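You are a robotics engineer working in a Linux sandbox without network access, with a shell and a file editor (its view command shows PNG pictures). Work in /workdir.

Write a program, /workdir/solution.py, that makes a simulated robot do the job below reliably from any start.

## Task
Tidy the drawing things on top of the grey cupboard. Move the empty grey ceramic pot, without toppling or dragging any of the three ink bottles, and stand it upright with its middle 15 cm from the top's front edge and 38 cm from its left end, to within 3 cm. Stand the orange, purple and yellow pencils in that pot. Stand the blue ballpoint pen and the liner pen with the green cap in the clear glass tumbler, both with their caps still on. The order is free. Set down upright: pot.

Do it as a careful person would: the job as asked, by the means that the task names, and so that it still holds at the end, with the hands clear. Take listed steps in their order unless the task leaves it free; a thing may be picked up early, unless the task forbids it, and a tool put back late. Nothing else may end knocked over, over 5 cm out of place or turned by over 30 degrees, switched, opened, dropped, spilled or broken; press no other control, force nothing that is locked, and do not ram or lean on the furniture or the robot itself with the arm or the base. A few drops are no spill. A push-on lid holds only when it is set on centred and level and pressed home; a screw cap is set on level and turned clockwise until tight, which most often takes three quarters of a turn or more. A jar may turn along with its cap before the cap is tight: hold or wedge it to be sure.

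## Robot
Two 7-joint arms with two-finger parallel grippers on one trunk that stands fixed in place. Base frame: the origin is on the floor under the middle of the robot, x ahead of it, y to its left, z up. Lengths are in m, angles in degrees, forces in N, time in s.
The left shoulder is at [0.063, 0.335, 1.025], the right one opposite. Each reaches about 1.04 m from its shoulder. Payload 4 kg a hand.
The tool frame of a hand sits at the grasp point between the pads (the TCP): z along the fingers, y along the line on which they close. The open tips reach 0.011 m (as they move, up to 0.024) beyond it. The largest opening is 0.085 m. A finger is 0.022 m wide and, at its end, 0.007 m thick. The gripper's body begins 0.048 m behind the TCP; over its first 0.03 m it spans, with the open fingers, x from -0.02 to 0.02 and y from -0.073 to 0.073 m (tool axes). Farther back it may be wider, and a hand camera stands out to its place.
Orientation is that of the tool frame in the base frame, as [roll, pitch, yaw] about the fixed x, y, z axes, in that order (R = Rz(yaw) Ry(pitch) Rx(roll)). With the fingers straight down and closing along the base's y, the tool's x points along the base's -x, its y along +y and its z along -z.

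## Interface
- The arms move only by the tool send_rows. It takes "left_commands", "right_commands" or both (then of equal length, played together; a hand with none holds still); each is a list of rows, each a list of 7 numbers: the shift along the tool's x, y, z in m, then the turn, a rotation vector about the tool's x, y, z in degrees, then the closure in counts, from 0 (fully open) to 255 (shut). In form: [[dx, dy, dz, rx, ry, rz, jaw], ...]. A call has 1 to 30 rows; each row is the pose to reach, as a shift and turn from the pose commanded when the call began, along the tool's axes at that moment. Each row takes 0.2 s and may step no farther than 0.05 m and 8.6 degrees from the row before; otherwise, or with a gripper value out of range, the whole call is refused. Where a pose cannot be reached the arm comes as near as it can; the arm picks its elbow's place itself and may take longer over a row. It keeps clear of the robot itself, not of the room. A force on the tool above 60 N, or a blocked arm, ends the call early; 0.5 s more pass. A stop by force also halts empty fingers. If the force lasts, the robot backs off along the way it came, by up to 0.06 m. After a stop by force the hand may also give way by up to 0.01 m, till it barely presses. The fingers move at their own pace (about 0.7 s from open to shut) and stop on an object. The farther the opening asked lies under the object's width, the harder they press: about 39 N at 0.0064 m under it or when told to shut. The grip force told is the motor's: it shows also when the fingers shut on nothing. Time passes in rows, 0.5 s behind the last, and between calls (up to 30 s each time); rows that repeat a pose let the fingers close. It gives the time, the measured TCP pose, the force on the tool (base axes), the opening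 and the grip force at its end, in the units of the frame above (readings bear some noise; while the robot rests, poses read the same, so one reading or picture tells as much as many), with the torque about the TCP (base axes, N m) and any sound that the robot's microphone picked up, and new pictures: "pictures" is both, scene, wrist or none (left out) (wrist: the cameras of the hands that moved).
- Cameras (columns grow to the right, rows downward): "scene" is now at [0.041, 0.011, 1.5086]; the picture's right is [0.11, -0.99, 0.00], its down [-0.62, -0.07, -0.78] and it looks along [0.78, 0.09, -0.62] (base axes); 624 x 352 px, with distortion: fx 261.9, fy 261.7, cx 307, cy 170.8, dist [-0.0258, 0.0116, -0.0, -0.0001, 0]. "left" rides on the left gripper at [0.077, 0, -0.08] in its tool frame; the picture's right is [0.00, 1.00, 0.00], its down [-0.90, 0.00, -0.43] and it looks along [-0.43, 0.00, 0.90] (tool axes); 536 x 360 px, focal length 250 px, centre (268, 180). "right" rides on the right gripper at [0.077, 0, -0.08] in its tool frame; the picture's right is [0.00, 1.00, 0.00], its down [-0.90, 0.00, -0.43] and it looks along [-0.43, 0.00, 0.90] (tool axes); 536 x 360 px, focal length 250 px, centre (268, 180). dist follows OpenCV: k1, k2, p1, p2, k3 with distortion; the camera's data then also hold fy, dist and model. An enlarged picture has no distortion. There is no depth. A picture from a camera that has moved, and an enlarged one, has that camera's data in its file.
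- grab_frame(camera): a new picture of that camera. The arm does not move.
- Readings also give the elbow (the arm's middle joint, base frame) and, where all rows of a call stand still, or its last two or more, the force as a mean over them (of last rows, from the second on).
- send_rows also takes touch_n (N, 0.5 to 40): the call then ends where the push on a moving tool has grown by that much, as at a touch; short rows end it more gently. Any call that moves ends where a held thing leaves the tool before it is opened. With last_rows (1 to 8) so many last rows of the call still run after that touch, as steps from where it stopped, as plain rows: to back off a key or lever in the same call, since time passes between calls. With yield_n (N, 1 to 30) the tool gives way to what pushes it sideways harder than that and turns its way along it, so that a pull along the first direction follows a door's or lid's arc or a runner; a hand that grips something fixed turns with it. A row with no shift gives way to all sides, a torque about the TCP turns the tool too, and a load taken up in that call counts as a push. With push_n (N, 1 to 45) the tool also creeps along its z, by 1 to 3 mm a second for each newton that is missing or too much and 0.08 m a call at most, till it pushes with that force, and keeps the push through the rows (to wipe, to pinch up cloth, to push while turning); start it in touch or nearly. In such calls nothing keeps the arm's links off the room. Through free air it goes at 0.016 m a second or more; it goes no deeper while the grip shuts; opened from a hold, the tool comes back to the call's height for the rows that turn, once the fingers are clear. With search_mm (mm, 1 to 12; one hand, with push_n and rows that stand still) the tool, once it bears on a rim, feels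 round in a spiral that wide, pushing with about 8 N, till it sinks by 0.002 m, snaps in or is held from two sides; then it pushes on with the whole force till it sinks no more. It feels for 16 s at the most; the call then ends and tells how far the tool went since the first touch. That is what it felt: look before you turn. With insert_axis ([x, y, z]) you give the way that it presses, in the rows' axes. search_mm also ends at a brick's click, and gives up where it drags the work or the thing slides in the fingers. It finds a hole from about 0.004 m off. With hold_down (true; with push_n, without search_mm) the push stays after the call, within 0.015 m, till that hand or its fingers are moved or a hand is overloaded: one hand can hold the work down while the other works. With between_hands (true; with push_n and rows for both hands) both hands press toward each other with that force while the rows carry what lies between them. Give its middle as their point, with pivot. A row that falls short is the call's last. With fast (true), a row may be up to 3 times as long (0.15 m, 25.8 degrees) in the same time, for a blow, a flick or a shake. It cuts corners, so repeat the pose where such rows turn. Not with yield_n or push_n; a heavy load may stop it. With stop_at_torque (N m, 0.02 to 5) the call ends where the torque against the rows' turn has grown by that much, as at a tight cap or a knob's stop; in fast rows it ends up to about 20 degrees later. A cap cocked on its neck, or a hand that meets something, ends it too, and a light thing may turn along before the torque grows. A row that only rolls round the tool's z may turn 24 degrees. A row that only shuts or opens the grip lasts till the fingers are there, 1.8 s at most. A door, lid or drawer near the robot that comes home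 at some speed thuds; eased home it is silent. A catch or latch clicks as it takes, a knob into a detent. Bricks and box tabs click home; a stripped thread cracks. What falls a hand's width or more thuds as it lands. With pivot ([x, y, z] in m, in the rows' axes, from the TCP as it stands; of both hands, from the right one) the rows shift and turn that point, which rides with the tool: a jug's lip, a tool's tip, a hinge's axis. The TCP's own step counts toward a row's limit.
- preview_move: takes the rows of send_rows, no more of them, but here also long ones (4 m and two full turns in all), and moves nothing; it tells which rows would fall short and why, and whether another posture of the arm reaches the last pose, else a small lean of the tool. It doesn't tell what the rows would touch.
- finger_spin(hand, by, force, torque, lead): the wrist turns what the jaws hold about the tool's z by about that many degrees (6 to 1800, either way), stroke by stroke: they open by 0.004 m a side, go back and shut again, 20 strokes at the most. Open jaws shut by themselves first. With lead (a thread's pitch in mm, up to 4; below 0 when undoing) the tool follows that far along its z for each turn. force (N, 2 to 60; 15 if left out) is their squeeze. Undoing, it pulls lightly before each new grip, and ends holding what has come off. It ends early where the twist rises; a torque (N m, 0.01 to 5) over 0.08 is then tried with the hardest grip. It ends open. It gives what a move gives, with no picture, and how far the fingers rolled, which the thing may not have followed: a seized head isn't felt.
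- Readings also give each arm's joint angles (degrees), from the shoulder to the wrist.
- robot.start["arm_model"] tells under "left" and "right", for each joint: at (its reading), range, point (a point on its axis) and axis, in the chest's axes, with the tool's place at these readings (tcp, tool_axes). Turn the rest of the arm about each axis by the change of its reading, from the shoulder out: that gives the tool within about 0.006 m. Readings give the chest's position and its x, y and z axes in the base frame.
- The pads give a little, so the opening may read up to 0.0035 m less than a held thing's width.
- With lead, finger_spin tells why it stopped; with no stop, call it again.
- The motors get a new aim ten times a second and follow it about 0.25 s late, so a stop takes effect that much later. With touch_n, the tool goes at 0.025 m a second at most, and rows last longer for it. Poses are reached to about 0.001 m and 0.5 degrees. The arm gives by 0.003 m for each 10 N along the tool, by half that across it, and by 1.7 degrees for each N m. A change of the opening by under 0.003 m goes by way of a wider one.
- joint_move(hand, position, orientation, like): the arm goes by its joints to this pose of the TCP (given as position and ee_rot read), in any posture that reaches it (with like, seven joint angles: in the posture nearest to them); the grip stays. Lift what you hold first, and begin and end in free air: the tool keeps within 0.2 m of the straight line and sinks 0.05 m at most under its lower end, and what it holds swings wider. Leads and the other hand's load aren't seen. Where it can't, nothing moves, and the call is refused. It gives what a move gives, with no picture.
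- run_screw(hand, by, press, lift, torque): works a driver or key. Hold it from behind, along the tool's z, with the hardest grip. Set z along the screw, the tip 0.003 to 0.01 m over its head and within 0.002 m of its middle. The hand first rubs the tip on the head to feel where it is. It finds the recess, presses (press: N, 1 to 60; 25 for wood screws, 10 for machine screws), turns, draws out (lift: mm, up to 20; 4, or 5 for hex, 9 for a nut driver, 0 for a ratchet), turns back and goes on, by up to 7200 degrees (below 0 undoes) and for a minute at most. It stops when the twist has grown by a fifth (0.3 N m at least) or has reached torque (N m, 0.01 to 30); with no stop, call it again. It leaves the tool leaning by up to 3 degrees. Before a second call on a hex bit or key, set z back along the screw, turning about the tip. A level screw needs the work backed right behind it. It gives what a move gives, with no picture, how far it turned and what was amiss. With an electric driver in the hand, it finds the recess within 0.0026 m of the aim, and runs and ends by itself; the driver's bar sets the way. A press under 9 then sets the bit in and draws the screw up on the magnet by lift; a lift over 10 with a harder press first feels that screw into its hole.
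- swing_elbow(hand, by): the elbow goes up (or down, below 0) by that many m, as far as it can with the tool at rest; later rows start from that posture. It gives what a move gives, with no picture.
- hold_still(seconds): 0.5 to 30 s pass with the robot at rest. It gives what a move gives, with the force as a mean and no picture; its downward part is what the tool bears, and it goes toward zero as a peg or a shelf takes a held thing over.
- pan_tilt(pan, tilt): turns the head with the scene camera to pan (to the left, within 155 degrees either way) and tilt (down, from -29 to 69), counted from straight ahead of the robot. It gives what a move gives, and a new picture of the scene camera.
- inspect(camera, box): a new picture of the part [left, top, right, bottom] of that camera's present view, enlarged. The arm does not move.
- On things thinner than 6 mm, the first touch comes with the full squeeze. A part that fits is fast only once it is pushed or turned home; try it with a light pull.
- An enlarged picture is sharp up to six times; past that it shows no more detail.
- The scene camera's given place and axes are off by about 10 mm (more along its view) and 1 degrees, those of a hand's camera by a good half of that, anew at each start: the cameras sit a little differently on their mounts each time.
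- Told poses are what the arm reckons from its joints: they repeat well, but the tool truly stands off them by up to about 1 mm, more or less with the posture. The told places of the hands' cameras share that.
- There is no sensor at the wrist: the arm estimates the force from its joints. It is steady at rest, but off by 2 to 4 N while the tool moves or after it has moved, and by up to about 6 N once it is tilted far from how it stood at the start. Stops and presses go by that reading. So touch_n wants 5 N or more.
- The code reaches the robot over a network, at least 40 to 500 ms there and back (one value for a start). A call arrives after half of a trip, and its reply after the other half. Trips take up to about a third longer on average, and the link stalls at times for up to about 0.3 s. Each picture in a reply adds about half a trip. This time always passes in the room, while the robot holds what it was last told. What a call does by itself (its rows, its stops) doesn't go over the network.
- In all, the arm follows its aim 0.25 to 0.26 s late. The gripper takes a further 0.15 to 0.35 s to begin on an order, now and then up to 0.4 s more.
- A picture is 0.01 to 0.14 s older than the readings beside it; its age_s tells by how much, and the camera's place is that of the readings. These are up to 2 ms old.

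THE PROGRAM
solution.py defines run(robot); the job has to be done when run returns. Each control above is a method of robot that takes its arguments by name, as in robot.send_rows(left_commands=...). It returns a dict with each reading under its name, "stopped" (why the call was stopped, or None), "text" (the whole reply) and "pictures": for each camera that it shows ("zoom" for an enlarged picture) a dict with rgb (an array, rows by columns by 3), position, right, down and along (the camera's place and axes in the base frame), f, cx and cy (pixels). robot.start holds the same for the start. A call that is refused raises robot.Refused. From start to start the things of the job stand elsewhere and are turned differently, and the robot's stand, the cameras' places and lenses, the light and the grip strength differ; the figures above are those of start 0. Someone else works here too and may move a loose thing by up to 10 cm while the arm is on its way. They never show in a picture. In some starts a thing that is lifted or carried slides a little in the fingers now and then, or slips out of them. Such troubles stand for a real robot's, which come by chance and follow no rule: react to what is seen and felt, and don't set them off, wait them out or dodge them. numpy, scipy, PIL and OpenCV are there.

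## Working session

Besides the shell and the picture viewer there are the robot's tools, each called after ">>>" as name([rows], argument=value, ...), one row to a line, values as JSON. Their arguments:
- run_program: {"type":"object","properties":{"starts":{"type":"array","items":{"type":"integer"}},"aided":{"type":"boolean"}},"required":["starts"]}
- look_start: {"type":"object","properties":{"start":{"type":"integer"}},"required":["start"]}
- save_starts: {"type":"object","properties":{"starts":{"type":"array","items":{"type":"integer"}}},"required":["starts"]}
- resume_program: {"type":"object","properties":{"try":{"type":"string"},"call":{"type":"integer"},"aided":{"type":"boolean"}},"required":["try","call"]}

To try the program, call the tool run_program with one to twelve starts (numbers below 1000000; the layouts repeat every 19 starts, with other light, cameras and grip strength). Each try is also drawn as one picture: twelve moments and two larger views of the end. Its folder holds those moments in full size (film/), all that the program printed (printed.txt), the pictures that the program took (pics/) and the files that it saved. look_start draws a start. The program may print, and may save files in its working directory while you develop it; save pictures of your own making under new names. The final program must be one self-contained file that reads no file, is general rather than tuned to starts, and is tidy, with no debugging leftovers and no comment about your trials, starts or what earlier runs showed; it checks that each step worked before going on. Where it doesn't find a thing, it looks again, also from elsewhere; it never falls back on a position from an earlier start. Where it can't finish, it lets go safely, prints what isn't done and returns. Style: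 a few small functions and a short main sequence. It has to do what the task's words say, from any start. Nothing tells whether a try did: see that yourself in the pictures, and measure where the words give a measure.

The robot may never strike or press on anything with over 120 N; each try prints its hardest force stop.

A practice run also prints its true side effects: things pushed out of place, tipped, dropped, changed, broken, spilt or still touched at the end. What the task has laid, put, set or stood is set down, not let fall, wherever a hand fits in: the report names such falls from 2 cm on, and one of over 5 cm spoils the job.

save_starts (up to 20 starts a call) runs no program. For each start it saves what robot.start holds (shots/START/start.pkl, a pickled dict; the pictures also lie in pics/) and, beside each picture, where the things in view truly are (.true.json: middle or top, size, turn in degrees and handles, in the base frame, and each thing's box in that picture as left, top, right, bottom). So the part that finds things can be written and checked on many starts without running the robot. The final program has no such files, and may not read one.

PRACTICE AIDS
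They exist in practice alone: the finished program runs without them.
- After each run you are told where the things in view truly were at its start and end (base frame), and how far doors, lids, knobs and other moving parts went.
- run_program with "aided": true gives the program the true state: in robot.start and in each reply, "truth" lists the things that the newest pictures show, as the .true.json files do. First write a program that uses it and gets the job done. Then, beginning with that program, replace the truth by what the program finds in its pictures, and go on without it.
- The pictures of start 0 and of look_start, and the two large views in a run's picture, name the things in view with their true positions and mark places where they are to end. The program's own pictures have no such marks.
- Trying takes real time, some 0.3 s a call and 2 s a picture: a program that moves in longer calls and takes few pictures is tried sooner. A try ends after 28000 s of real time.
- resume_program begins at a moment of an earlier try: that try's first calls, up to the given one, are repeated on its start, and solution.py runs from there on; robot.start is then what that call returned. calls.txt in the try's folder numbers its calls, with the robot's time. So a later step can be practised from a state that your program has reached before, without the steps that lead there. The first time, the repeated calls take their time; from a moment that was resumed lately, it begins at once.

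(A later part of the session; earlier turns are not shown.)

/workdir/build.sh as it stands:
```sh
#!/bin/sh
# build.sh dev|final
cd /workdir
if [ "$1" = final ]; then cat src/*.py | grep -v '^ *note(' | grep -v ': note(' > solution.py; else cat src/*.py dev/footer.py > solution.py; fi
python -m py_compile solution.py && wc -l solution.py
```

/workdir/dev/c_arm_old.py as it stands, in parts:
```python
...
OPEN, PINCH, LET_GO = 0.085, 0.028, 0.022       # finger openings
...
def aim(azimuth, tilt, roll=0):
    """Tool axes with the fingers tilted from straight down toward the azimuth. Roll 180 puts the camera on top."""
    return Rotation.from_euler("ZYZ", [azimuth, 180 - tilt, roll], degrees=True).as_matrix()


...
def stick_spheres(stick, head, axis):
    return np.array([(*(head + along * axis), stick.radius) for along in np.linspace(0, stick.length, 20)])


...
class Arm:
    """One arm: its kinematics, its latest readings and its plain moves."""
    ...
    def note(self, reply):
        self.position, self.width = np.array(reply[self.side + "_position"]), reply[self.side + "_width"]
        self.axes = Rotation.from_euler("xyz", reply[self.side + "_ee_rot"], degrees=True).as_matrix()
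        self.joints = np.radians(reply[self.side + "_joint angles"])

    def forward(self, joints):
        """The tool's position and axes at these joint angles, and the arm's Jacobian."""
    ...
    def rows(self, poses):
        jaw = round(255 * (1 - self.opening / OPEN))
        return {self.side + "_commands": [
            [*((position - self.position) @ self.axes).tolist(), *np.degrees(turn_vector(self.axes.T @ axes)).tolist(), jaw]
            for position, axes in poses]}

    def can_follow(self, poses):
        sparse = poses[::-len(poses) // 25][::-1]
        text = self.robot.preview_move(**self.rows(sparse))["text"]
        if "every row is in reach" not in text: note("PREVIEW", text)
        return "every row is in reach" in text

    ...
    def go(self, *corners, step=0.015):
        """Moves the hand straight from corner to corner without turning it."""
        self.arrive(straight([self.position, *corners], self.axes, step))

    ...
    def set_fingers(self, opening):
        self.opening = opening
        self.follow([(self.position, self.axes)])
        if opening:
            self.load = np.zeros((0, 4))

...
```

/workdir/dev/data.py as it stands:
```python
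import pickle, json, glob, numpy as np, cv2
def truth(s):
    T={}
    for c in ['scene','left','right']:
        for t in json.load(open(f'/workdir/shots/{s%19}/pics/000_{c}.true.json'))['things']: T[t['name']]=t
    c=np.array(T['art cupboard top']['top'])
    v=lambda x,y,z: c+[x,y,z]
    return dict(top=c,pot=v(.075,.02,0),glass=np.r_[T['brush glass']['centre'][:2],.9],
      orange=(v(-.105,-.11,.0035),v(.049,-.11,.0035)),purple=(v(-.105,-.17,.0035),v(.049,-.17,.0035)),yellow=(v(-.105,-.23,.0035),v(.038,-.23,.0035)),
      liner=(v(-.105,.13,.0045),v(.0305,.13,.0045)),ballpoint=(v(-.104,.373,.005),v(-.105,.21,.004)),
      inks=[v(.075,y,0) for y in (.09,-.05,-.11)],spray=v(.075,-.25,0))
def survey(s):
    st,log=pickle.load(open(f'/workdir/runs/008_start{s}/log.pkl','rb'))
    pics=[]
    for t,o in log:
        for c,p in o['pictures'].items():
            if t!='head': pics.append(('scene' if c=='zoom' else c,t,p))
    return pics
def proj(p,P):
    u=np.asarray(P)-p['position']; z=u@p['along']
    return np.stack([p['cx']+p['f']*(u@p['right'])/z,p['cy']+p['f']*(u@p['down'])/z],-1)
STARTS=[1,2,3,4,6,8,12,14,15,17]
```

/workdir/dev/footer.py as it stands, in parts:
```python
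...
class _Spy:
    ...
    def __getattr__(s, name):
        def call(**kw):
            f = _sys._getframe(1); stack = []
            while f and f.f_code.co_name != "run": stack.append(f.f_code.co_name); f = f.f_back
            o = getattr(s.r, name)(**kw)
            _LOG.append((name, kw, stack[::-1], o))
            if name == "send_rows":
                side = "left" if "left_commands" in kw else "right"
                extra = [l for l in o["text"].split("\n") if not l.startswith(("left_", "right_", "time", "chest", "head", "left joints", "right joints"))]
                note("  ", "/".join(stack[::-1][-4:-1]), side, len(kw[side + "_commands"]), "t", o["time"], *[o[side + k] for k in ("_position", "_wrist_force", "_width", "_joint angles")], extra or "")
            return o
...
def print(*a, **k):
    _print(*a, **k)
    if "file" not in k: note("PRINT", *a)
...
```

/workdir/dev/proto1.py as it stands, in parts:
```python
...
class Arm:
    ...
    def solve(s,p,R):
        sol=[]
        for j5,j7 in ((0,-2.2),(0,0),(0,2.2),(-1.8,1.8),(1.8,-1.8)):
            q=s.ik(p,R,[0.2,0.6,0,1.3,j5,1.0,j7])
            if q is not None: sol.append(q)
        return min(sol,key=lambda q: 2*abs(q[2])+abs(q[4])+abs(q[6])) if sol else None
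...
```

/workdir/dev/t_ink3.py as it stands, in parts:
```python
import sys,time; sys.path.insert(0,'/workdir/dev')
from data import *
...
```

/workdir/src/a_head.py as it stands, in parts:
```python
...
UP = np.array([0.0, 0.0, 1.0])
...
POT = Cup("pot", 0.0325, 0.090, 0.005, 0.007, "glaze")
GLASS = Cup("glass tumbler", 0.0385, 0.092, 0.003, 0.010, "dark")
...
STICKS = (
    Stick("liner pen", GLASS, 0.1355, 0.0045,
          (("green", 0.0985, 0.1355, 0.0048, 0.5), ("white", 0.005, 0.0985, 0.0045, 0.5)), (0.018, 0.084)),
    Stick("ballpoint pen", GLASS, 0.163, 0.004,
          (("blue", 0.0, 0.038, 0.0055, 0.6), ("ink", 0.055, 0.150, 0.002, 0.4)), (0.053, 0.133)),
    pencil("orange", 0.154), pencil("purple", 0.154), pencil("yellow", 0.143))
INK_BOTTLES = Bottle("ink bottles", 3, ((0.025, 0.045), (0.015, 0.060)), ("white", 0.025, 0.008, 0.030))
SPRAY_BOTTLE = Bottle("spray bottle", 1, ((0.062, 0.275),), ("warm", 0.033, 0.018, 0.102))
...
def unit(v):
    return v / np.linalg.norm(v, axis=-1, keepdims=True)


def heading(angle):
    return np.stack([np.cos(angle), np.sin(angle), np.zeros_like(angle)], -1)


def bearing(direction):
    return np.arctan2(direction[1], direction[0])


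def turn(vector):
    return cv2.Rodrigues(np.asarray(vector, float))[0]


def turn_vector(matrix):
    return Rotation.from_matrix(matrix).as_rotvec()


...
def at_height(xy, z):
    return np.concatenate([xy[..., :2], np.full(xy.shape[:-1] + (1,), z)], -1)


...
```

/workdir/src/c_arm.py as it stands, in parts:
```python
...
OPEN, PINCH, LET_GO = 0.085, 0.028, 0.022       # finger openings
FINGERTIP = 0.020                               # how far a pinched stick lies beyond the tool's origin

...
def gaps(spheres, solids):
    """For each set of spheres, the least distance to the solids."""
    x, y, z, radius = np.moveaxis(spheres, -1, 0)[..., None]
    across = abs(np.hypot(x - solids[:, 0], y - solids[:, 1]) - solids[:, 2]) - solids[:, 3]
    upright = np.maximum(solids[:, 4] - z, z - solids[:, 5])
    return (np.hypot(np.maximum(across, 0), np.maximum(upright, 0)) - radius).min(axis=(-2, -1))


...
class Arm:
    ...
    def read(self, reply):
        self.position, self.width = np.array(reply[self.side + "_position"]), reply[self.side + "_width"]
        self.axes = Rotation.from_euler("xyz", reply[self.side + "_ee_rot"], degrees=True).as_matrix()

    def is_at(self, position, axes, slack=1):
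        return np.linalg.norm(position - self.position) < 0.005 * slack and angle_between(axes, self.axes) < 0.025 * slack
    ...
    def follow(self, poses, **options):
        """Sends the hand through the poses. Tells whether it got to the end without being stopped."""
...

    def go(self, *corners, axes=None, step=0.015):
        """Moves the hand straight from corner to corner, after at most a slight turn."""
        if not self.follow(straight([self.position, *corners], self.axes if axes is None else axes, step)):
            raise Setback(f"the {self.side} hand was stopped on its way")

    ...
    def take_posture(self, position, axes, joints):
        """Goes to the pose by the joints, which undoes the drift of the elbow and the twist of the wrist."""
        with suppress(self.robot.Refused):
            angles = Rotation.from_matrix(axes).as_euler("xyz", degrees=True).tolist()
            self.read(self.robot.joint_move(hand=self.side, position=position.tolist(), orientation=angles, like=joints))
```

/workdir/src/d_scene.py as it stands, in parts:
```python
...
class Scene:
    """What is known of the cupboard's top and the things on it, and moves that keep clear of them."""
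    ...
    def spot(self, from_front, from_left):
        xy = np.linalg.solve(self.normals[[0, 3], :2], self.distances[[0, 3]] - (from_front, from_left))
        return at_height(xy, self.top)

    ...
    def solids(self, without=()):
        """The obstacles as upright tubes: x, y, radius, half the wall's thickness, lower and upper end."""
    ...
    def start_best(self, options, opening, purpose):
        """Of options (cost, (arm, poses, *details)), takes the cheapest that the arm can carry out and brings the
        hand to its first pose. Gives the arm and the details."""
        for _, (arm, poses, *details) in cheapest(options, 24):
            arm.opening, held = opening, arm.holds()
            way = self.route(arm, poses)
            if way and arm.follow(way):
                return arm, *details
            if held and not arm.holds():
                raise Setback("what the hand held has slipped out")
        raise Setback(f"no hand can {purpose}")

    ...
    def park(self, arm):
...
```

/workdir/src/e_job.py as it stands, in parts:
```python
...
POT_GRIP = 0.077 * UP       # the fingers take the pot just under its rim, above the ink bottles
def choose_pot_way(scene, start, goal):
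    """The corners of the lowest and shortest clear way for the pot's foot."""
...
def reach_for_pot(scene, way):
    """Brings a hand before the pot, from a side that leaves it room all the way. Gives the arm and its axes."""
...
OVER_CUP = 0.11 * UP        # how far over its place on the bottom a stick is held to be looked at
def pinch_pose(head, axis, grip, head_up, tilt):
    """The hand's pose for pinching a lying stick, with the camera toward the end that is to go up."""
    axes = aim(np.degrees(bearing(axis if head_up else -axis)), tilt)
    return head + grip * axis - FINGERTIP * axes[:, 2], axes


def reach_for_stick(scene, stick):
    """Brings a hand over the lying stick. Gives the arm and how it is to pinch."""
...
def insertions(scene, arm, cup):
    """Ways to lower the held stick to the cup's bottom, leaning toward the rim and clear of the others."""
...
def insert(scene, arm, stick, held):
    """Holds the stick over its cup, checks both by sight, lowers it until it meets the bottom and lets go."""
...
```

```bash
cd /workdir; cat > dev/fake.py <<'E'
import pickle,sys,time
sys.path.insert(0,'/workdir/dev')
from types import SimpleNamespace as NS
from data import truth
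import glob
exec(''.join(open(f).read() for f in sorted(glob.glob('/workdir/src/*.py'))))
NOTES=[]
def note(*a): NOTES.append(a)
_old={}; exec(open('/workdir/src/a_head.py').read()+open('/workdir/dev/c_arm_old.py').read(),_old)
START=pickle.load(open('/workdir/runs/009_start0/log.pkl','rb'))[0]
class Refused(Exception): pass
class Fake:
    Refused=Refused
    def __init__(s):
        s.start=START; s.k={a:_old['Arm'](NS(start=START),a) for a in('left','right')}
        s.q={a:k.joints.copy() for a,k in s.k.items()}; s.w={a:0.085 for a in s.k}; s.trace=[]; s.previews=0; s.resets=[]
    def sim(s,side,rows):
        k=s.k[side]; q=s.q[side].copy(); p0,R0,_=k.forward(q); Q=[]; short=0
        for r in np.array(rows):
            p=p0+R0@r[:3]; R=R0@turn(np.radians(r[3:6]))
            for it in range(12):
                h,t,J=k.forward(q); e=np.r_[p-h,0.3*turn_vector(R@t.T)]
                if np.linalg.norm(e)<2e-4: break
                e=e*min(1,0.02/np.linalg.norm(e))
                d=J.T@np.linalg.solve(J@J.T+1e-4*np.eye(6),e)
                lock=((q+d>k.limits[:,1])|(q+d<k.limits[:,0]))
                if lock.any():
                    J=J*~lock; d=J.T@np.linalg.solve(J@J.T+1e-4*np.eye(6),e)
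                q=np.clip(q+d,*k.limits.T)
            h,t,J=k.forward(q); short=max(short,np.linalg.norm(np.r_[p-h,0.3*turn_vector(R@t.T)])); Q.append(q)
        return Q,short
    def reply(s):
        o={'stopped':None,'text':''}
        for a,k in s.k.items():
            p,R,_=k.forward(s.q[a]); o[a+'_position']=p; o[a+'_ee_rot']=Rotation.from_matrix(R).as_euler('xyz',degrees=True); o[a+'_width']=s.w[a]
        return o
    def elbow(s,side,q):
        k=s.k[side]; R=np.eye(3); sh=np.zeros(3)
        for point,sp,an in list(zip(k.points,k.spindles,q-k.zero))[:4]:
            P=R@point+sh; R=R@turn(sp*an); sh=P-R@point
        return P
    def preview_move(s,**kw):
        (key,rows),=kw.items(); s.previews+=1
        return {'text':'every row is in reach' if s.sim(key.split('_')[0],rows)[1]<0.002 else 'short'}
    def send_rows(s,touch_n=None,**kw):
        (key,rows),=kw.items(); side=key.split('_')[0]
        Q,short=s.sim(side,rows); s.q[side]=Q[-1]; s.trace+=[(side,q) for q in Q]; s.w[side]=max(0.007,0.085*(1-rows[-1][6]/255))
        return s.reply()
    def joint_move(s,hand,position,orientation,like):
        k=s.k[hand]; q=np.radians(like); R=Rotation.from_euler('xyz',orientation,degrees=True).as_matrix()
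        for it in range(50):
            h,t,J=k.forward(q); e=np.r_[position-h,0.3*turn_vector(R@t.T)]; q=q+0.5*J.T@np.linalg.solve(J@J.T+1e-4*np.eye(6),e)
        s.resets.append(np.degrees(abs(q-s.q[hand]).max())); s.q[hand]=q; return s.reply()
key={'liner pen':'liner','ballpoint pen':'ballpoint'}
def make(layout,robot=None):
    T=truth(layout); sc=Scene.__new__(Scene); sc.robot=robot or Fake(); sc.arms=Arm(sc.robot,'left'),Arm(sc.robot,'right')
    sc.top=0.9; sc.normals=heading(np.radians([180,-90,0,90])); sc.distances=sc.normals@T['top']+(.23,.38,.23,.38)
    sc.bottles={INK_BOTTLES:[i[:2] for i in T['inks']],SPRAY_BOTTLE:[T['spray'][:2]+(-.008,-.02)]}
    sc.rims={POT:T['pot']+0.09*UP,GLASS:T['glass']+0.092*UP}
    sc.sticks={k:(lambda a,b:(a,unit(at_height(b-a,0))))(*T[key.get(k.name,k.name.split()[0])]) for k in STICKS}
    return sc
def do_pot(sc):
    goal=sc.spot(.15,.38); way=choose_pot_way(sc,at_height(sc.rims[POT],sc.top),goal); arm,axes=reach_for_pot(sc,way)
    arm.go(*[c+POT_GRIP for c in way],goal+POT_GRIP); sc.rims[POT]=goal+0.09*UP; arm.go(arm.position-0.08*axes[:,2]); 
    return arm,(round(way[1][2]-sc.top,3),round(np.degrees(bearing(axes[:,2]))))
def do_stick(sc,k):
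    arm,grip,up,tilt=reach_for_stick(sc,k); head,axis=sc.sticks.pop(k); p,axes=pinch_pose(head,axis,grip,up,tilt); arm.go(p); arm.set_fingers(0)
    held=(head-arm.position)@arm.axes,axis@arm.axes; arm.load=stick_spheres(k,*held); arm.go(p+0.04*UP)
    sc.start_best(insertions(sc,arm,k.cup),0,'insert'); arm.go(arm.position-OVER_CUP)
    sc.sticks[k]=arm.position+arm.axes@held[0],arm.axes@held[1]; arm.set_fingers(LET_GO); arm.go(arm.position-0.05*arm.axes[:,2])
    return arm,(arm.side[0],int(up),tilt,round(np.degrees(bearing(arm.axes[:,2]))))
E
cat > dev/t_park.py <<'E'
exec(open('/workdir/dev/fake.py').read())
np.set_printoptions(precision=0,suppress=True,linewidth=200)
for like in ([-70,12,-25,105,-55,68,100],[-45,12,0,100,-65,80,110],[-100,25,-60,100,-30,55,80]):
  PARKED_JOINTS=like
  for layout in (0,3):
    sc=make(layout); r=sc.robot
    for a in sc.arms: a.take_posture(np.array([0.5,0.42*a.outward,1.2]),aim(-35*a.outward,65,180),like)
    print(like,layout,np.degrees(r.q['left']))
    for job in (POT,*STICKS):
        r.trace=[]; r.previews=0; t0=time.time()
        arm,info=do_pot(sc) if job==POT else do_stick(sc,job)
        qe=r.q[arm.side]; sc.park(arm)
        Q=np.array([q for _,q in r.trace]); lim=r.k['left'].limits
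        E=np.array([r.elbow(arm.side,q) for q in Q])
        print('  ',job.name[:3],info,'margin',np.degrees(np.minimum(Q-lim[:,0],lim[:,1]-Q).min(0)),'end',np.degrees(qe),'elbow z',round(E[:,2].min(),2),'|y|',round(abs(E[:,1]).min(),2),'rows',len(Q),'prev',r.previews,'reset',round(r.resets[-1]),f'{time.time()-t0:.1f}s')
E
python dev/t_park.py
```

```text
[-70, 12, -25, 105, -55, 68, 100] 0 [-74.   6. -26. 106. -66.  74. 106.]
   pot (np.float64(0.017), -30) margin [103.  84. 130.  14.   3.  37.   5.] end [  41.   18.   13.  126. -172.   24.  170.] elbow z 1.34 |y| 0.2 rows 66 prev 2 reset 59 2.1s
   lin ('l', 1, 5, -36) margin [ 63.  60.  78.  38. 111.  34.  32.] end [-46.  64. -72.  90. -23.   1.  86.] elbow z 1.2 |y| 0.32 rows 94 prev 3 reset 71 0.9s
   bal ('l', 1, 5, -38) margin [ 67.  40.  69.  36. 112.  37.  77.] end [-55.  85. -86.  92.   7.   1.  67.] elbow z 1.06 |y| 0.36 rows 90 prev 3 reset 80 0.9s
   ora ('r', 1, 20, 52) margin [ 64.  87.  75.  30. 110.  45.  43.] end [-26.  34. -61. 106. -26.   4.  62.] elbow z 1.35 |y| 0.31 rows 100 prev 3 reset 74 1.3s
   pur ('r', 1, 5, 52) margin [ 63.  24.  74.   9. 111.  35.  28.] end [-42. 102. -91. 132.   5. -37. 104.] elbow z 0.94 |y| 0.34 rows 95 prev 3 reset 70 1.0s
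   yel ('r', 1, 5, 68) margin [ 98.  66. 125.  27.  78.  37.  20.] end [-32.  59. -42. 107. -92.  53. 153.] elbow z 1.24 |y| 0.36 rows 100 prev 5 reset 3 1.0s
[-70, 12, -25, 105, -55, 68, 100] 3 [-74.   6. -26. 106. -66.  74. 106.]
   pot (np.float64(0.017), -30) margin [103.  84. 130.  14.   3.  37.   5.] end [  41.   18.   13.  126. -172.   24.  170.] elbow z 1.34 |y| 0.2 rows 66 prev 2 reset 59 1.6s
   lin ('l', 1, 5, -47) margin [ 64.  57.  77.  38. 111.  34.  32.] end [-23.  67. -62.  65. -19.  14.  79.] elbow z 1.18 |y| 0.32 rows 100 prev 3 reset 72 0.9s
   bal ('l', 1, 5, -49) margin [ 67.  39.  69.  38. 112.  37.  77.] end [-32.  87. -86.  68.   7.  14.  68.] elbow z 1.05 |y| 0.36 rows 95 prev 3 reset 80 0.9s
   ora ('r', 1, 20, 52) margin [ 64.  87.  75.  30. 110.  45.  43.] end [-26.  34. -61. 106. -26.   4.  62.] elbow z 1.35 |y| 0.31 rows 100 prev 3 reset 74 0.9s
   pur ('r', 1, 5, 52) margin [ 63.  24.  74.   9. 111.  35.  28.] end [-42. 102. -91. 132.   5. -37. 104.] elbow z 0.94 |y| 0.34 rows 95 prev 3 reset 70 0.9s
   yel ('r', 1, 5, 68) margin [ 98.  66. 125.  27.  78.  37.  20.] end [-32.  59. -42. 107. -92.  53. 153.] elbow z 1.24 |y| 0.36 rows 100 prev 5 reset 3 1.0s
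[-45, 12, 0, 100, -65, 80, 110] 0 [-48.   5.   2. 107. -68.  77. 108.]
   pot (np.float64(0.017), -30) margin [129.  84. 133.  14.   8.  36.  11.] end [  46.   18.   20.  126. -167.   24.  164.] elbow z 1.34 |y| 0.19 rows 66 prev 2 reset 40 1.7s
   lin ('l', 1, 5, -36) margin [ 64.  60.  98.  38. 109.  37.  26.] end [-46.  64. -71.  90. -57.   1. 119.] elbow z 1.2 |y| 0.29 rows 94 prev 3 reset 79 0.9s
   bal ('l', 1, 5, -38) margin [ 62.  41.  87.  36. 109.  36.  59.] end [-55.  84. -84.  92. -43.   2. 116.] elbow z 1.07 |y| 0.32 rows 90 prev 3 reset 90 0.9s
   ora ('r', 1, 20, 52) margin [ 63.  88.  92.  30. 108.  43.  36.] end [-24.  32. -56. 106. -55.   6.  90.] elbow z 1.36 |y| 0.28 rows 100 prev 3 reset 83 0.9s
   pur ('r', 1, 5, 52) margin [ 62.  13.  63.   9. 103.  38.  20.] end [ -41.  113. -101.  132.  -12.  -39.  127.] elbow z 0.87 |y| 0.31 rows 95 prev 3 reset 86 0.9s
   yel ('r', 1, 5, 68) margin [125.  74. 151.  26.  71.  40.  14.] end [ -19.   51.  -20.  108. -100.   71.  151.] elbow z 1.28 |y| 0.33 rows 100 prev 5 reset 2 1.0s
[-45, 12, 0, 100, -65, 80, 110] 3 [-48.   5.   2. 107. -68.  77. 108.]
   pot (np.float64(0.017), -30) margin [129.  84. 133.  14.   8.  36.  11.] end [  46.   18.   20.  126. -167.   24.  164.] elbow z 1.34 |y| 0.19 rows 66 prev 2 reset 40 1.7s
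   lin ('l', 1, 5, -47) margin [ 62.  60.  93.  38. 109.  37.  26.] end [-20.  62. -52.  66. -45.  18.  98.] elbow z 1.2 |y| 0.29 rows 100 prev 3 reset 84 0.9s
   bal ('l', 1, 5, -49) margin [ 62.  44.  81.  38. 109.  36.  75.] end [-31.  81. -76.  68. -30.  15.  97.] elbow z 1.09 |y| 0.32 rows 95 prev 3 reset 97 0.9s
   ora ('r', 1, 20, 52) margin [ 63.  88.  92.  30. 108.  43.  36.] end [-24.  32. -56. 106. -55.   6.  90.] elbow z 1.36 |y| 0.28 rows 100 prev 3 reset 83 0.9s
   pur ('r', 1, 5, 52) margin [ 62.  13.  63.   9. 103.  38.  20.] end [ -41.  113. -101.  132.  -12.  -39.  127.] elbow z 0.87 |y| 0.31 rows 95 prev 3 reset 86 0.9s
   yel ('r', 1, 5, 68) margin [125.  74. 151.  26.  71.  40.  14.] end [ -19.   51.  -20.  108. -100.   71.  151.] elbow z 1.28 |y| 0.33 rows 100 prev 5 reset 2 1.0s
[-100, 25, -60, 100, -30, 55, 80] 0 [-113.   21.  -81.  105.  -50.   57.   95.]
   pot (np.float64(0.017), -30) margin [ 61.  65.  75.  16. 104.  65.  71.] end [-21.  46. -80. 124. -52. -52.  75.] elbow z 1.24 |y| 0.42 rows 66 prev 2 reset 6 1.8s
   lin ('l', 1, 5, -36) margin [ 63.  60.  71.  38. 127.  31.  37.] end [-46.  64. -72.  90.  -3.   1.  66.] elbow z 1.2 |y| 0.34 rows 94 prev 3 reset 40 0.9s
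   bal ('l', 1, 5, -38) margin [ 65.  40.  62.  36. 126.  36.  80.] end [-55.  85. -86.  92.  29.   1.  45.] elbow z 1.06 |y| 0.39 rows 90 prev 3 reset 66 0.9s
   ora ('r', 1, 20, 52) margin [ 63.  82.  70.  30. 125.  43.  47.] end [-27.  35. -62. 106. -12.   4.  48.] elbow z 1.33 |y| 0.33 rows 100 prev 3 reset 42 1.0s
   pur ('r', 1, 5, 52) margin [ 64.  33.  71.   9. 127.  31.  33.] end [-42.  93. -82. 132.  20. -39.  83.] elbow z 1.01 |y| 0.37 rows 95 prev 3 reset 41 0.9s
   yel ('r', 1, 5, 68) margin [ 62.  39.  87.  27. 105.  33.  28.] end [-46.  84. -78. 107. -62.  16. 140.] elbow z 1.05 |y| 0.41 rows 100 prev 5 reset 1 1.0s
[-100, 25, -60, 100, -30, 55, 80] 3 [-113.   21.  -81.  105.  -50.   57.   95.]
   pot (np.float64(0.017), -30) margin [ 61.  65.  75.  16. 104.  65.  71.] end [-21.  46. -80. 124. -52. -52.  75.] elbow z 1.24 |y| 0.42 rows 66 prev 2 reset 6 1.6s
   lin ('l', 1, 5, -47) margin [ 63.  54.  71.  38. 127.  31.  37.] end [-24.  69. -67.  65.  -1.  14.  65.] elbow z 1.16 |y| 0.34 rows 100 prev 3 reset 41 1.0s
   bal ('l', 1, 5, -49) margin [ 65.  36.  63.  38. 126.  36.  80.] end [-32.  89. -91.  68.  26.  15.  53.] elbow z 1.03 |y| 0.39 rows 95 prev 3 reset 63 0.9s
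   ora ('r', 1, 20, 52) margin [ 63.  82.  70.  30. 125.  43.  47.] end [-27.  35. -62. 106. -12.   4.  48.] elbow z 1.33 |y| 0.33 rows 100 prev 3 reset 42 0.9s
   pur ('r', 1, 5, 52) margin [ 64.  33.  71.   9. 127.  31.  33.] end [-42.  93. -82. 132.  20. -39.  83.] elbow z 1.01 |y| 0.37 rows 95 prev 3 reset 41 1.0s
   yel ('r', 1, 5, 68) margin [ 62.  39.  87.  27. 105.  33.  28.] end [-46.  84. -78. 107. -62.  16. 140.] elbow z 1.05 |y| 0.41 rows 100 prev 5 reset 1 1.2s
```

```bash
cd /workdir; python - <<'E'
s=open('src/c_arm.py').read()
s=s.replace('''reply[self.side + "_ee_rot"], degrees=True).as_matrix()
''','''reply[self.side + "_ee_rot"], degrees=True).as_matrix()
        self.elbow = reply[self.side + "_elbow"]
''')
s=s.replace('''    def go(self,''','''    def sweep(self, poses):
        """Follows a way that turns the hand far, and keeps the elbow from sinking toward the furniture meanwhile."""
        for first in range(0, len(poses), 10):
            if not self.follow(poses[first:first + 10]):
                return False
            if self.elbow[2] < LOWEST_ELBOW:
                self.read(self.robot.swing_elbow(hand=self.side, by=LOWEST_ELBOW + 0.08 - self.elbow[2]))
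        return True

    def go(self,''')
s=s.replace('''FINGERTIP = 0.020 ''','''LOWEST_ELBOW = 1.2
FINGERTIP = 0.020 ''')
open('src/c_arm.py','w').write(s)
s=open('src/d_scene.py').read()
s=s.replace('if way and arm.follow(way):','if way and arm.sweep(way):')
open('src/d_scene.py','w').write(s)
s=open('dev/fake.py').read()
s=s.replace("o[a+'_width']=s.w[a]","o[a+'_width']=s.w[a]; o[a+'_elbow']=s.elbow(a,s.q[a])")
s=s.replace("    def joint_move(","""    def swing_elbow(s,hand,by):
        k=s.k[hand]; q=s.q[hand].copy(); p,R,_=k.forward(q); z0=s.elbow(hand,q)[2]; s.swings+=1
        for it in range(200):
            h,t,J=k.forward(q); n=np.linalg.svd(J)[2][-1]*0.03; z=s.elbow(hand,q)[2]
            if s.elbow(hand,q+n)[2]<z: n=-n
            q2=q+n; h,t,J=k.forward(q2); q2=q2+J.T@np.linalg.solve(J@J.T+1e-6*np.eye(6),np.r_[p-h,0.3*turn_vector(R@t.T)])
            if z>z0+by or s.elbow(hand,q2)[2]<z+1e-5 or (q2<k.limits[:,0]).any() or (q2>k.limits[:,1]).any(): break
            q=q2
        s.q[hand]=q; return s.reply()
    def joint_move(""").replace("s.previews=0;","s.previews=0; s.swings=0;")
open('dev/fake.py','w').write(s)
s=open('dev/t_park.py').read()
s=s.replace("r.previews=0;","r.previews=r.swings=0;").replace("'prev',r.previews","'prev',r.previews,r.swings").replace("for layout in (0,3)","for layout in (0,)").replace("[-100,25,-60,100,-30,55,80]","[-100,25,-60,100,-30,55,80],[-10,8,45,105,-65,80,110]")
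open('dev/t_park.py','w').write(s)
E
python dev/t_park.py
```

```text
[-70, 12, -25, 105, -55, 68, 100] 0 [-74.   6. -26. 106. -66.  74. 106.]
   pot (np.float64(0.017), -30) margin [103.  84. 130.  14.   3.  37.   5.] end [  41.   18.   13.  126. -172.   24.  170.] elbow z 1.34 |y| 0.2 rows 66 prev 2 0 reset 59 2.4s
   lin ('l', 1, 5, -36) margin [ 63.  60.  78.  38. 111.  34.  32.] end [-46.  64. -72.  90. -23.   1.  86.] elbow z 1.2 |y| 0.32 rows 94 prev 3 0 reset 71 1.3s
   bal ('l', 1, 5, -38) margin [82. 55. 91. 36. 75. 37. 26.] end [-46.  62. -50.  92. -99.  33. 149.] elbow z 1.16 |y| 0.36 rows 90 prev 3 1 reset 22 1.4s
   ora ('r', 1, 20, 52) margin [ 64.  87.  75.  30. 110.  45.  43.] end [-26.  34. -61. 106. -26.   4.  62.] elbow z 1.35 |y| 0.31 rows 100 prev 3 0 reset 74 1.4s
   pur ('r', 1, 5, 52) margin [ 80.  42.  51.   9. 111.  35.  28.] end [-35.  68. -58. 132.  44. -57.  43.] elbow z 1.08 |y| 0.34 rows 95 prev 3 1 reset 109 1.5s
   yel ('r', 1, 5, 68) margin [ 98.  66. 125.  27.  78.  37.  20.] end [-32.  59. -42. 107. -92.  53. 153.] elbow z 1.24 |y| 0.36 rows 100 prev 5 0 reset 3 1.7s
[-45, 12, 0, 100, -65, 80, 110] 0 [-48.   5.   2. 107. -68.  77. 108.]
   pot (np.float64(0.017), -30) margin [129.  84. 133.  14.   8.  36.  11.] end [  46.   18.   20.  126. -167.   24.  164.] elbow z 1.34 |y| 0.19 rows 66 prev 2 0 reset 40 2.9s
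   lin ('l', 1, 5, -36) margin [ 64.  60.  98.  38. 109.  37.  26.] end [-46.  64. -71.  90. -57.   1. 119.] elbow z 1.2 |y| 0.29 rows 94 prev 3 0 reset 79 1.8s
   bal ('l', 1, 5, -38) margin [82. 59. 98. 36. 75. 36. 26.] end [-46.  62. -51.  92. -99.  33. 149.] elbow z 1.2 |y| 0.32 rows 90 prev 3 1 reset 51 1.6s
   ora ('r', 1, 20, 52) margin [ 63.  88.  92.  30. 108.  43.  36.] end [-24.  32. -56. 106. -55.   6.  90.] elbow z 1.36 |y| 0.28 rows 100 prev 3 0 reset 83 1.6s
   pur ('r', 1, 5, 52) margin [ 80.  31.  51.   9. 109.  38.  20.] end [-35.  69. -58. 132.  43. -57.  44.] elbow z 0.99 |y| 0.31 rows 95 prev 3 1 reset 126 1.6s
   yel ('r', 1, 5, 68) margin [125.  74. 151.  26.  71.  40.  14.] end [ -19.   51.  -20.  108. -100.   71.  151.] elbow z 1.28 |y| 0.33 rows 100 prev 5 0 reset 2 1.8s
[-100, 25, -60, 100, -30, 55, 80] 0 [-113.   21.  -81.  105.  -50.   57.   95.]
   pot (np.float64(0.017), -30) margin [ 61.  65.  75.  16. 104.  65.  71.] end [-21.  46. -80. 124. -52. -52.  75.] elbow z 1.24 |y| 0.42 rows 66 prev 2 0 reset 6 2.4s
   lin ('l', 1, 5, -36) margin [ 63.  60.  71.  38. 127.  31.  37.] end [-46.  64. -72.  90.  -3.   1.  66.] elbow z 1.2 |y| 0.34 rows 94 prev 3 0 reset 40 1.2s
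   bal ('l', 1, 5, -38) margin [65. 53. 89. 36. 75. 36. 26.] end [-46.  62. -50.  92. -99.  33. 149.] elbow z 1.15 |y| 0.39 rows 90 prev 3 1 reset 33 1.3s
   ora ('r', 1, 20, 52) margin [ 63.  82.  70.  30. 125.  43.  47.] end [-27.  35. -62. 106. -12.   4.  48.] elbow z 1.33 |y| 0.33 rows 100 prev 3 0 reset 42 1.3s
   pur ('r', 1, 5, 52) margin [ 64.  51.  51.   9. 120.  31.  33.] end [-35.  69. -58. 132.  43. -57.  44.] elbow z 1.14 |y| 0.37 rows 95 prev 3 1 reset 91 1.1s
   yel ('r', 1, 5, 68) margin [64. 57. 87. 27. 84. 33. 18.] end [-40.  67. -57. 107. -85.  39. 153.] elbow z 1.18 |y| 0.4 rows 100 prev 5 1 reset 25 1.3s
[-10, 8, 45, 105, -65, 80, 110] 0 [-10.   5.  44. 108. -70.  81. 109.]
   pot (np.float64(0.017), -30) margin [113.  83. 106.  13.  22.  31.  28.] end [  62.   21.   40.  127. -153.   27.  147.] elbow z 1.33 |y| 0.14 rows 66 prev 2 0 reset 25 2.2s
   lin ('l', 1, 5, -36) margin [139.  80. 132.  36.  66.  38.  11.] end [ -11.   41.    0.   91. -108.   48.  133.] elbow z 1.32 |y| 0.21 rows 94 prev 3 0 reset 29 1.3s
   bal ('l', 1, 5, -38) margin [150.  74. 122.  34.  54.  29.  43.] end [ -11.   50.   12.   93. -119.   73.  132.] elbow z 1.28 |y| 0.21 rows 90 prev 3 0 reset 15 1.1s
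   ora ('r', 1, 20, 52) margin [143.  92. 132.  28.  78.  37.  20.] end [ 18.  21.   5. 107. -91.  33. 112.] elbow z 1.37 |y| 0.21 rows 100 prev 3 0 reset 11 1.0s
   pur ('r', 1, 5, 52) margin [151.  77. 120.   7.  34.  10.   0.] end [  20.   49.   22.  134. -136.  107.  174.] elbow z 1.3 |y| 0.22 rows 95 prev 3 0 reset 10 1.1s
   yel ('r', 1, 5, 68) margin [156.  76. 132.  25.  61.  25.   0.] end [   2.   49.   12.  108. -109.   92.  146.] elbow z 1.3 |y| 0.26 rows 100 prev 5 0 reset 6 1.2s
```

```bash
cd /workdir; cat > dev/t_stress.py <<'E'
exec(open('/workdir/dev/fake.py').read())
np.set_printoptions(precision=2,suppress=True,linewidth=200)
PARKED_JOINTS=eval(sys.argv[1]); rng=np.random.default_rng(int(sys.argv[3]) if len(sys.argv)>3 else 1)
def disturb(sc,job):
    for _ in range(100):
        d=heading(rng.uniform(0,6.28))*rng.uniform(0.04,0.1)
        if job==POT:
            rim=sc.rims[POT]+d; sp=np.array([[(*(at_height(rim,0.9+z)),0.035) for z in (0.004,0.04)]])
        else:
            h,a=sc.sticks[job]; m=h+a*job.length/2+d; a=heading(bearing(a)+rng.uniform(-1,1)*0.5); pose=(m-a*job.length/2,a); sp=stick_spheres(job,*pose)[None]
        if gaps(sp,sc.solids(without=('top',job)))[0]>0.005 and (sp[0,:,:3]@sc.normals.T<sc.distances-0.005).all():
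            if job==POT: sc.rims[POT]=rim
            else: sc.sticks[job]=pose
            return d[:2]
fails=0; zs=[]; ys=[]; prev=[]; ts=[]; n=0
for trial in range(int(sys.argv[2])):
    layout=trial%19; sc=make(layout); r=sc.robot
    for a in sc.arms: a.take_posture(np.array([0.5,0.42*a.outward,1.2]),aim(-35*a.outward,65,180),PARKED_JOINTS)
    for job in (POT,*STICKS):
        d=disturb(sc,job); r.trace=[]; r.previews=r.swings=0; t0=time.time(); n+=1
        before=sc.sticks.get(job)
        try: arm,info=do_pot(sc) if job==POT else do_stick(sc,job)
        except Setback as e:
            fails+=1; print(layout,job.name,d,e,None if before is None else (before[0]-sc.spot(.15,.38),round(np.degrees(bearing(before[1])))),'prev',r.previews)
            sc.sticks.pop(job,None)
            if job==POT: sc.rims[POT]=sc.spot(.15,.38)+0.09*UP
            for a in sc.arms: a.set_fingers(PINCH)
        for a in sc.arms: sc.park(a)
        if r.trace:
            E=np.array([r.elbow(s,q) for s,q in r.trace]); zs.append(E[:,2].min()); ys.append(abs(E[:,1]).max())
        prev.append(r.previews); ts.append(time.time()-t0)
print(PARKED_JOINTS,'fails',fails,'/',n,'elbow z',np.percentile(zs,[0,5,25,50]),'y',max(ys).round(2),'prev',np.percentile(prev,[50,90,100]),'t',np.percentile(ts,[50,90,100]),'reset',np.percentile(r.resets,[50,100]))
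E
export OMP_NUM_THREADS=1; (timeout 560 python dev/t_stress.py [-10,8,45,105,-65,80,110] 19 > dev/o1.txt 2>&1 & timeout 560 python dev/t_stress.py [-30,8,22,105,-65,80,110] 19 > dev/o2.txt 2>&1; wait); cat dev/o1.txt dev/o2.txt
```

```text
2 orange pencil [0.02 0.08] no hand can take hold of the orange pencil (array([-0.  , -0.06,  0.  ]), 17) prev 0
8 orange pencil [ 0.02 -0.09] no hand can take hold of the orange pencil (array([-0.  , -0.22,  0.  ]), 10) prev 0
10 orange pencil [-0.03 -0.04] no hand can take hold of the orange pencil (array([-0.05, -0.15,  0.  ]), -3) prev 0
11 liner pen [ 0.04 -0.09] no hand can insert (array([0.02, 0.06, 0.  ]), -17) prev 9
[-10, 8, 45, 105, -65, 80, 110] fails 4 / 114 elbow z [1.01 1.2  1.26 1.3 ] y 0.74 prev [ 3.  4. 11.] t [1.5  2.61 3.87] reset [23.94 70.17]
2 orange pencil [0.02 0.08] no hand can take hold of the orange pencil (array([-0.  , -0.06,  0.  ]), 17) prev 0
8 orange pencil [ 0.02 -0.09] no hand can take hold of the orange pencil (array([-0.  , -0.22,  0.  ]), 10) prev 0
10 orange pencil [-0.03 -0.04] no hand can take hold of the orange pencil (array([-0.05, -0.15,  0.  ]), -3) prev 0
11 liner pen [ 0.04 -0.09] no hand can insert (array([0.02, 0.06, 0.  ]), -17) prev 9
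[-30, 8, 22, 105, -65, 80, 110] fails 4 / 114 elbow z [0.98 1.1  1.23 1.29] y 0.74 prev [ 3.  4. 11.] t [1.55 2.71 3.58] reset [36.38 69.17]
```

```bash
cd /workdir; sed -i 's/^PARKED_JOINTS = .*/PARKED_JOINTS = [-10, 8, 45, 105, -65, 80, 110]/' src/d_scene.py
sed -i 's/"_width", "_joint angles")\]/"_width", "_joint angles", "_elbow")]/; s/if name == "send_rows":/if name in ("joint_move", "swing_elbow"): note("  ", name, o["time"], o[kw["hand"] + "_joint angles"], o["stopped"])\n            if name == "send_rows":/' dev/footer.py; ./build.sh dev
```

```text
922 solution.py
```

>>> run_program(starts=[1,2,3,5])

```text
start 1: the program ran to its end; ended at 373 s after 221 calls; force stops 0; side effects: none; picture: runs/010_start1/film.png
truly, at the start (base frame, m): pen pot middle [0.83, 0.07, 0.945], turned 180.0 degrees; art cupboard top top [0.755, 0.05, 0.9], turned -90.0 degrees; coloured pencil middle [0.727, -0.06, 0.903], turned -90.0 degrees; coloured pencil middle [0.727, -0.12, 0.903], turned -90.0 degrees; coloured pencil middle [0.721, -0.18, 0.903], turned -90.0 degrees; liner pen middle [0.714, 0.18, 0.904], turned -90.0 degrees; brush glass middle [0.772, 0.3, 0.946], turned -153.0 degrees; ballpoint pen middle [0.65, 0.333, 0.904], turned -90.0 degrees; red ink bottle middle [0.83, 0.14, 0.93], turned 180.0 degrees; blue ink bottle middle [0.83, 0.0, 0.93], turned 180.0 degrees; brown ink bottle middle [0.83, -0.06, 0.93], turned 180.0 degrees; pen cap middle [0.651, 0.404, 0.905], turned -90.0 degrees
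truly, at the end (base frame, m): pen pot middle [0.683, 0.042, 0.945], turned 179.0 degrees; art cupboard top top [0.755, 0.05, 0.9], turned -90.0 degrees; coloured pencil middle [0.695, 0.063, 0.98], turned 147.0 degrees; coloured pencil middle [0.695, 0.023, 0.979], turned 113.0 degrees; coloured pencil middle [0.669, 0.061, 0.974], turned 144.0 degrees; liner pen middle [0.789, 0.292, 0.971], turned 49.0 degrees; brush glass middle [0.775, 0.298, 0.946], turned -153.0 degrees; ballpoint pen middle [0.761, 0.294, 0.97], turned -165.0 degrees; red ink bottle middle [0.83, 0.14, 0.93], turned 180.0 degrees; blue ink bottle middle [0.83, 0.0, 0.93], turned 180.0 degrees; brown ink bottle middle [0.83, -0.06, 0.93], turned 180.0 degrees; pen cap middle [0.717, 0.297, 1.026], turned -165.0 degrees; ink bottle cap middle [0.65, -0.55, 0.937], turned -90.0 degrees; black ink bottle middle [0.65, -0.55, 0.91], turned -90.0 degrees; spray bottle trigger middle [0.83, -0.164, 1.125], turned to -0.0 degrees (shut 0.0, open 20.0); spray bottle middle [0.83, -0.2, 1.035], turned -90.0 degrees
truly, parts that move: spray bottle trigger turns from 0 (shut) to 20 (open) degrees: -0 at the start, -0 to -0 on the way, -0 at the end
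All done.

start 2: the program ran to its end; ended at 415 s after 217 calls; force stops 0; side effects: none; picture: runs/010_start2/film.png
truly, at the start (base frame, m): pen pot middle [0.78, 0.07, 0.945], turned 180.0 degrees; art cupboard top top [0.705, 0.05, 0.9], turned -90.0 degrees; coloured pencil middle [0.677, -0.06, 0.903], turned -90.0 degrees; coloured pencil middle [0.677, -0.12, 0.903], turned -90.0 degrees; coloured pencil middle [0.671, -0.18, 0.903], turned -90.0 degrees; liner pen middle [0.664, 0.18, 0.904], turned -90.0 degrees; brush glass middle [0.778, 0.319, 0.946], turned -1.0 degrees; ballpoint pen middle [0.6, 0.333, 0.904], turned -90.0 degrees; red ink bottle middle [0.78, 0.14, 0.93], turned 180.0 degrees; blue ink bottle middle [0.78, 0.0, 0.93], turned 180.0 degrees; brown ink bottle middle [0.78, -0.06, 0.93], turned 180.0 degrees; pen cap middle [0.601, 0.404, 0.905], turned -90.0 degrees
truly, at the end (base frame, m): pen pot middle [0.631, 0.042, 0.945], turned 180.0 degrees; art cupboard top top [0.705, 0.05, 0.9], turned -90.0 degrees; coloured pencil middle [0.638, 0.065, 0.98], turned 174.0 degrees; coloured pencil middle [0.631, 0.018, 0.98], turned 143.0 degrees; coloured pencil middle [0.61, 0.04, 0.974], turned 111.0 degrees; liner pen middle [0.803, 0.311, 0.972], turned 8.0 degrees; brush glass middle [0.787, 0.317, 0.946], turned -10.0 degrees; ballpoint pen middle [0.774, 0.313, 0.97], turned -162.0 degrees; red ink bottle middle [0.78, 0.14, 0.93], turned 180.0 degrees; blue ink bottle middle [0.78, 0.0, 0.93], turned 180.0 degrees; brown ink bottle middle [0.78, -0.06, 0.93], turned 180.0 degrees; pen cap middle [0.73, 0.311, 1.026], turned -162.0 degrees; ink bottle cap middle [0.6, -0.55, 0.937], turned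 -90.0 degrees; black ink bottle middle [0.6, -0.55, 0.91], turned -90.0 degrees; spray bottle trigger middle [0.78, -0.164, 1.125], turned to -0.0 degrees (shut 0.0, open 20.0); spray bottle middle [0.78, -0.2, 1.035], turned -90.0 degrees
truly, parts that move: spray bottle trigger turns from 0 (shut) to 20 (open) degrees: -0 at the start, -0 to -0 on the way, -0 at the end
All done.

start 3: the program ran to its end; ended at 740 s after 337 calls; force stops 0; side effects: none; picture: runs/010_start3/film.png
truly, at the start (base frame, m): pen pot middle [0.78, 0.02, 0.945], turned 180.0 degrees; art cupboard top top [0.705, 0.0, 0.9], turned -90.0 degrees; coloured pencil middle [0.677, -0.11, 0.903], turned -90.0 degrees; coloured pencil middle [0.677, -0.17, 0.903], turned -90.0 degrees; coloured pencil middle [0.671, -0.23, 0.903], turned -90.0 degrees; liner pen middle [0.664, 0.13, 0.904], turned -90.0 degrees; brush glass middle [0.891, 0.073, 0.946], turned -54.0 degrees; ballpoint pen middle [0.6, 0.283, 0.904], turned -90.0 degrees; red ink bottle middle [0.78, 0.09, 0.93], turned 180.0 degrees; blue ink bottle middle [0.78, -0.05, 0.93], turned 180.0 degrees; brown ink bottle middle [0.78, -0.11, 0.93], turned 180.0 degrees; pen cap middle [0.601, 0.354, 0.905], turned -90.0 degrees
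truly, at the end (base frame, m): pen pot middle [0.633, -0.009, 0.945], turned -180.0 degrees; art cupboard top top [0.705, 0.0, 0.9], turned -90.0 degrees; coloured pencil middle [0.649, 0.01, 0.979], turned 170.0 degrees; coloured pencil middle [0.614, 0.006, 0.98], turned 111.0 degrees; coloured pencil middle [0.639, -0.031, 0.974], turned 146.0 degrees; liner pen middle [0.905, 0.064, 0.972], turned 67.0 degrees; brush glass middle [0.891, 0.073, 0.946], turned -54.0 degrees; ballpoint pen middle [0.89, 0.087, 0.97], turned 100.0 degrees; red ink bottle middle [0.78, 0.09, 0.93], turned 180.0 degrees; blue ink bottle middle [0.78, -0.05, 0.93], turned 180.0 degrees; brown ink bottle middle [0.78, -0.11, 0.93], turned 180.0 degrees; ink bottle cap middle [0.6, -0.6, 0.937], turned -90.0 degrees; spray bottle trigger middle [0.78, -0.214, 1.125], turned to -0.0 degrees (shut 0.0, open 20.0); black ink bottle middle [0.6, -0.6, 0.91], turned -90.0 degrees; spray bottle middle [0.78, -0.25, 1.035], turned -90.0 degrees
truly, parts that move: spray bottle trigger turns from 0 (shut) to 20 (open) degrees: -0 at the start, -0 to -0 on the way, -0 at the end
Trying again: the pot is not where it was
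All done.

start 5: the program ran to its end; ended at 380 s after 223 calls; force stops 0; side effects: none; picture: runs/010_start5/film.png
truly, at the start (base frame, m): pen pot middle [0.78, 0.02, 0.945], turned 180.0 degrees; art cupboard top top [0.705, 0.0, 0.9], turned -90.0 degrees; coloured pencil middle [0.677, -0.11, 0.903], turned -90.0 degrees; coloured pencil middle [0.677, -0.17, 0.903], turned -90.0 degrees; coloured pencil middle [0.671, -0.23, 0.903], turned -90.0 degrees; liner pen middle [0.664, 0.13, 0.904], turned -90.0 degrees; brush glass middle [0.796, 0.21, 0.946], turned 140.0 degrees; ballpoint pen middle [0.6, 0.283, 0.904], turned -90.0 degrees; red ink bottle middle [0.78, 0.09, 0.93], turned 180.0 degrees; blue ink bottle middle [0.78, -0.05, 0.93], turned 180.0 degrees; brown ink bottle middle [0.78, -0.11, 0.93], turned 180.0 degrees; pen cap middle [0.601, 0.354, 0.905], turned -90.0 degrees; spray bottle trigger middle [0.78, -0.214, 1.125], turned to -0.0 degrees (shut 0.0, open 20.0)
truly, at the end (base frame, m): pen pot middle [0.63, -0.008, 0.945], turned 179.0 degrees; art cupboard top top [0.705, 0.0, 0.9], turned -90.0 degrees; coloured pencil middle [0.645, 0.011, 0.979], turned 144.0 degrees; coloured pencil middle [0.606, -0.015, 0.98], turned 112.0 degrees; coloured pencil middle [0.629, -0.031, 0.974], turned 124.0 degrees; liner pen middle [0.815, 0.196, 0.971], turned 41.0 degrees; brush glass middle [0.803, 0.205, 0.946], turned 136.0 degrees; ballpoint pen middle [0.788, 0.205, 0.97], turned -113.0 degrees; red ink bottle middle [0.78, 0.09, 0.93], turned 180.0 degrees; blue ink bottle middle [0.78, -0.05, 0.93], turned 180.0 degrees; brown ink bottle middle [0.78, -0.11, 0.93], turned 180.0 degrees;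 ink bottle cap middle [0.6, -0.6, 0.937], turned -90.0 degrees; spray bottle trigger middle [0.78, -0.214, 1.125], turned to -0.0 degrees (shut 0.0, open 20.0); pen cap middle [0.749, 0.225, 1.027], turned -113.0 degrees; black ink bottle middle [0.6, -0.6, 0.91], turned -90.0 degrees; spray bottle middle [0.78, -0.25, 1.035], turned -90.0 degrees
truly, parts that move: spray bottle trigger turns from 0 (shut) to 20 (open) degrees: -0 at the start, -0 to -0 on the way, -0 at the end
All done.
```

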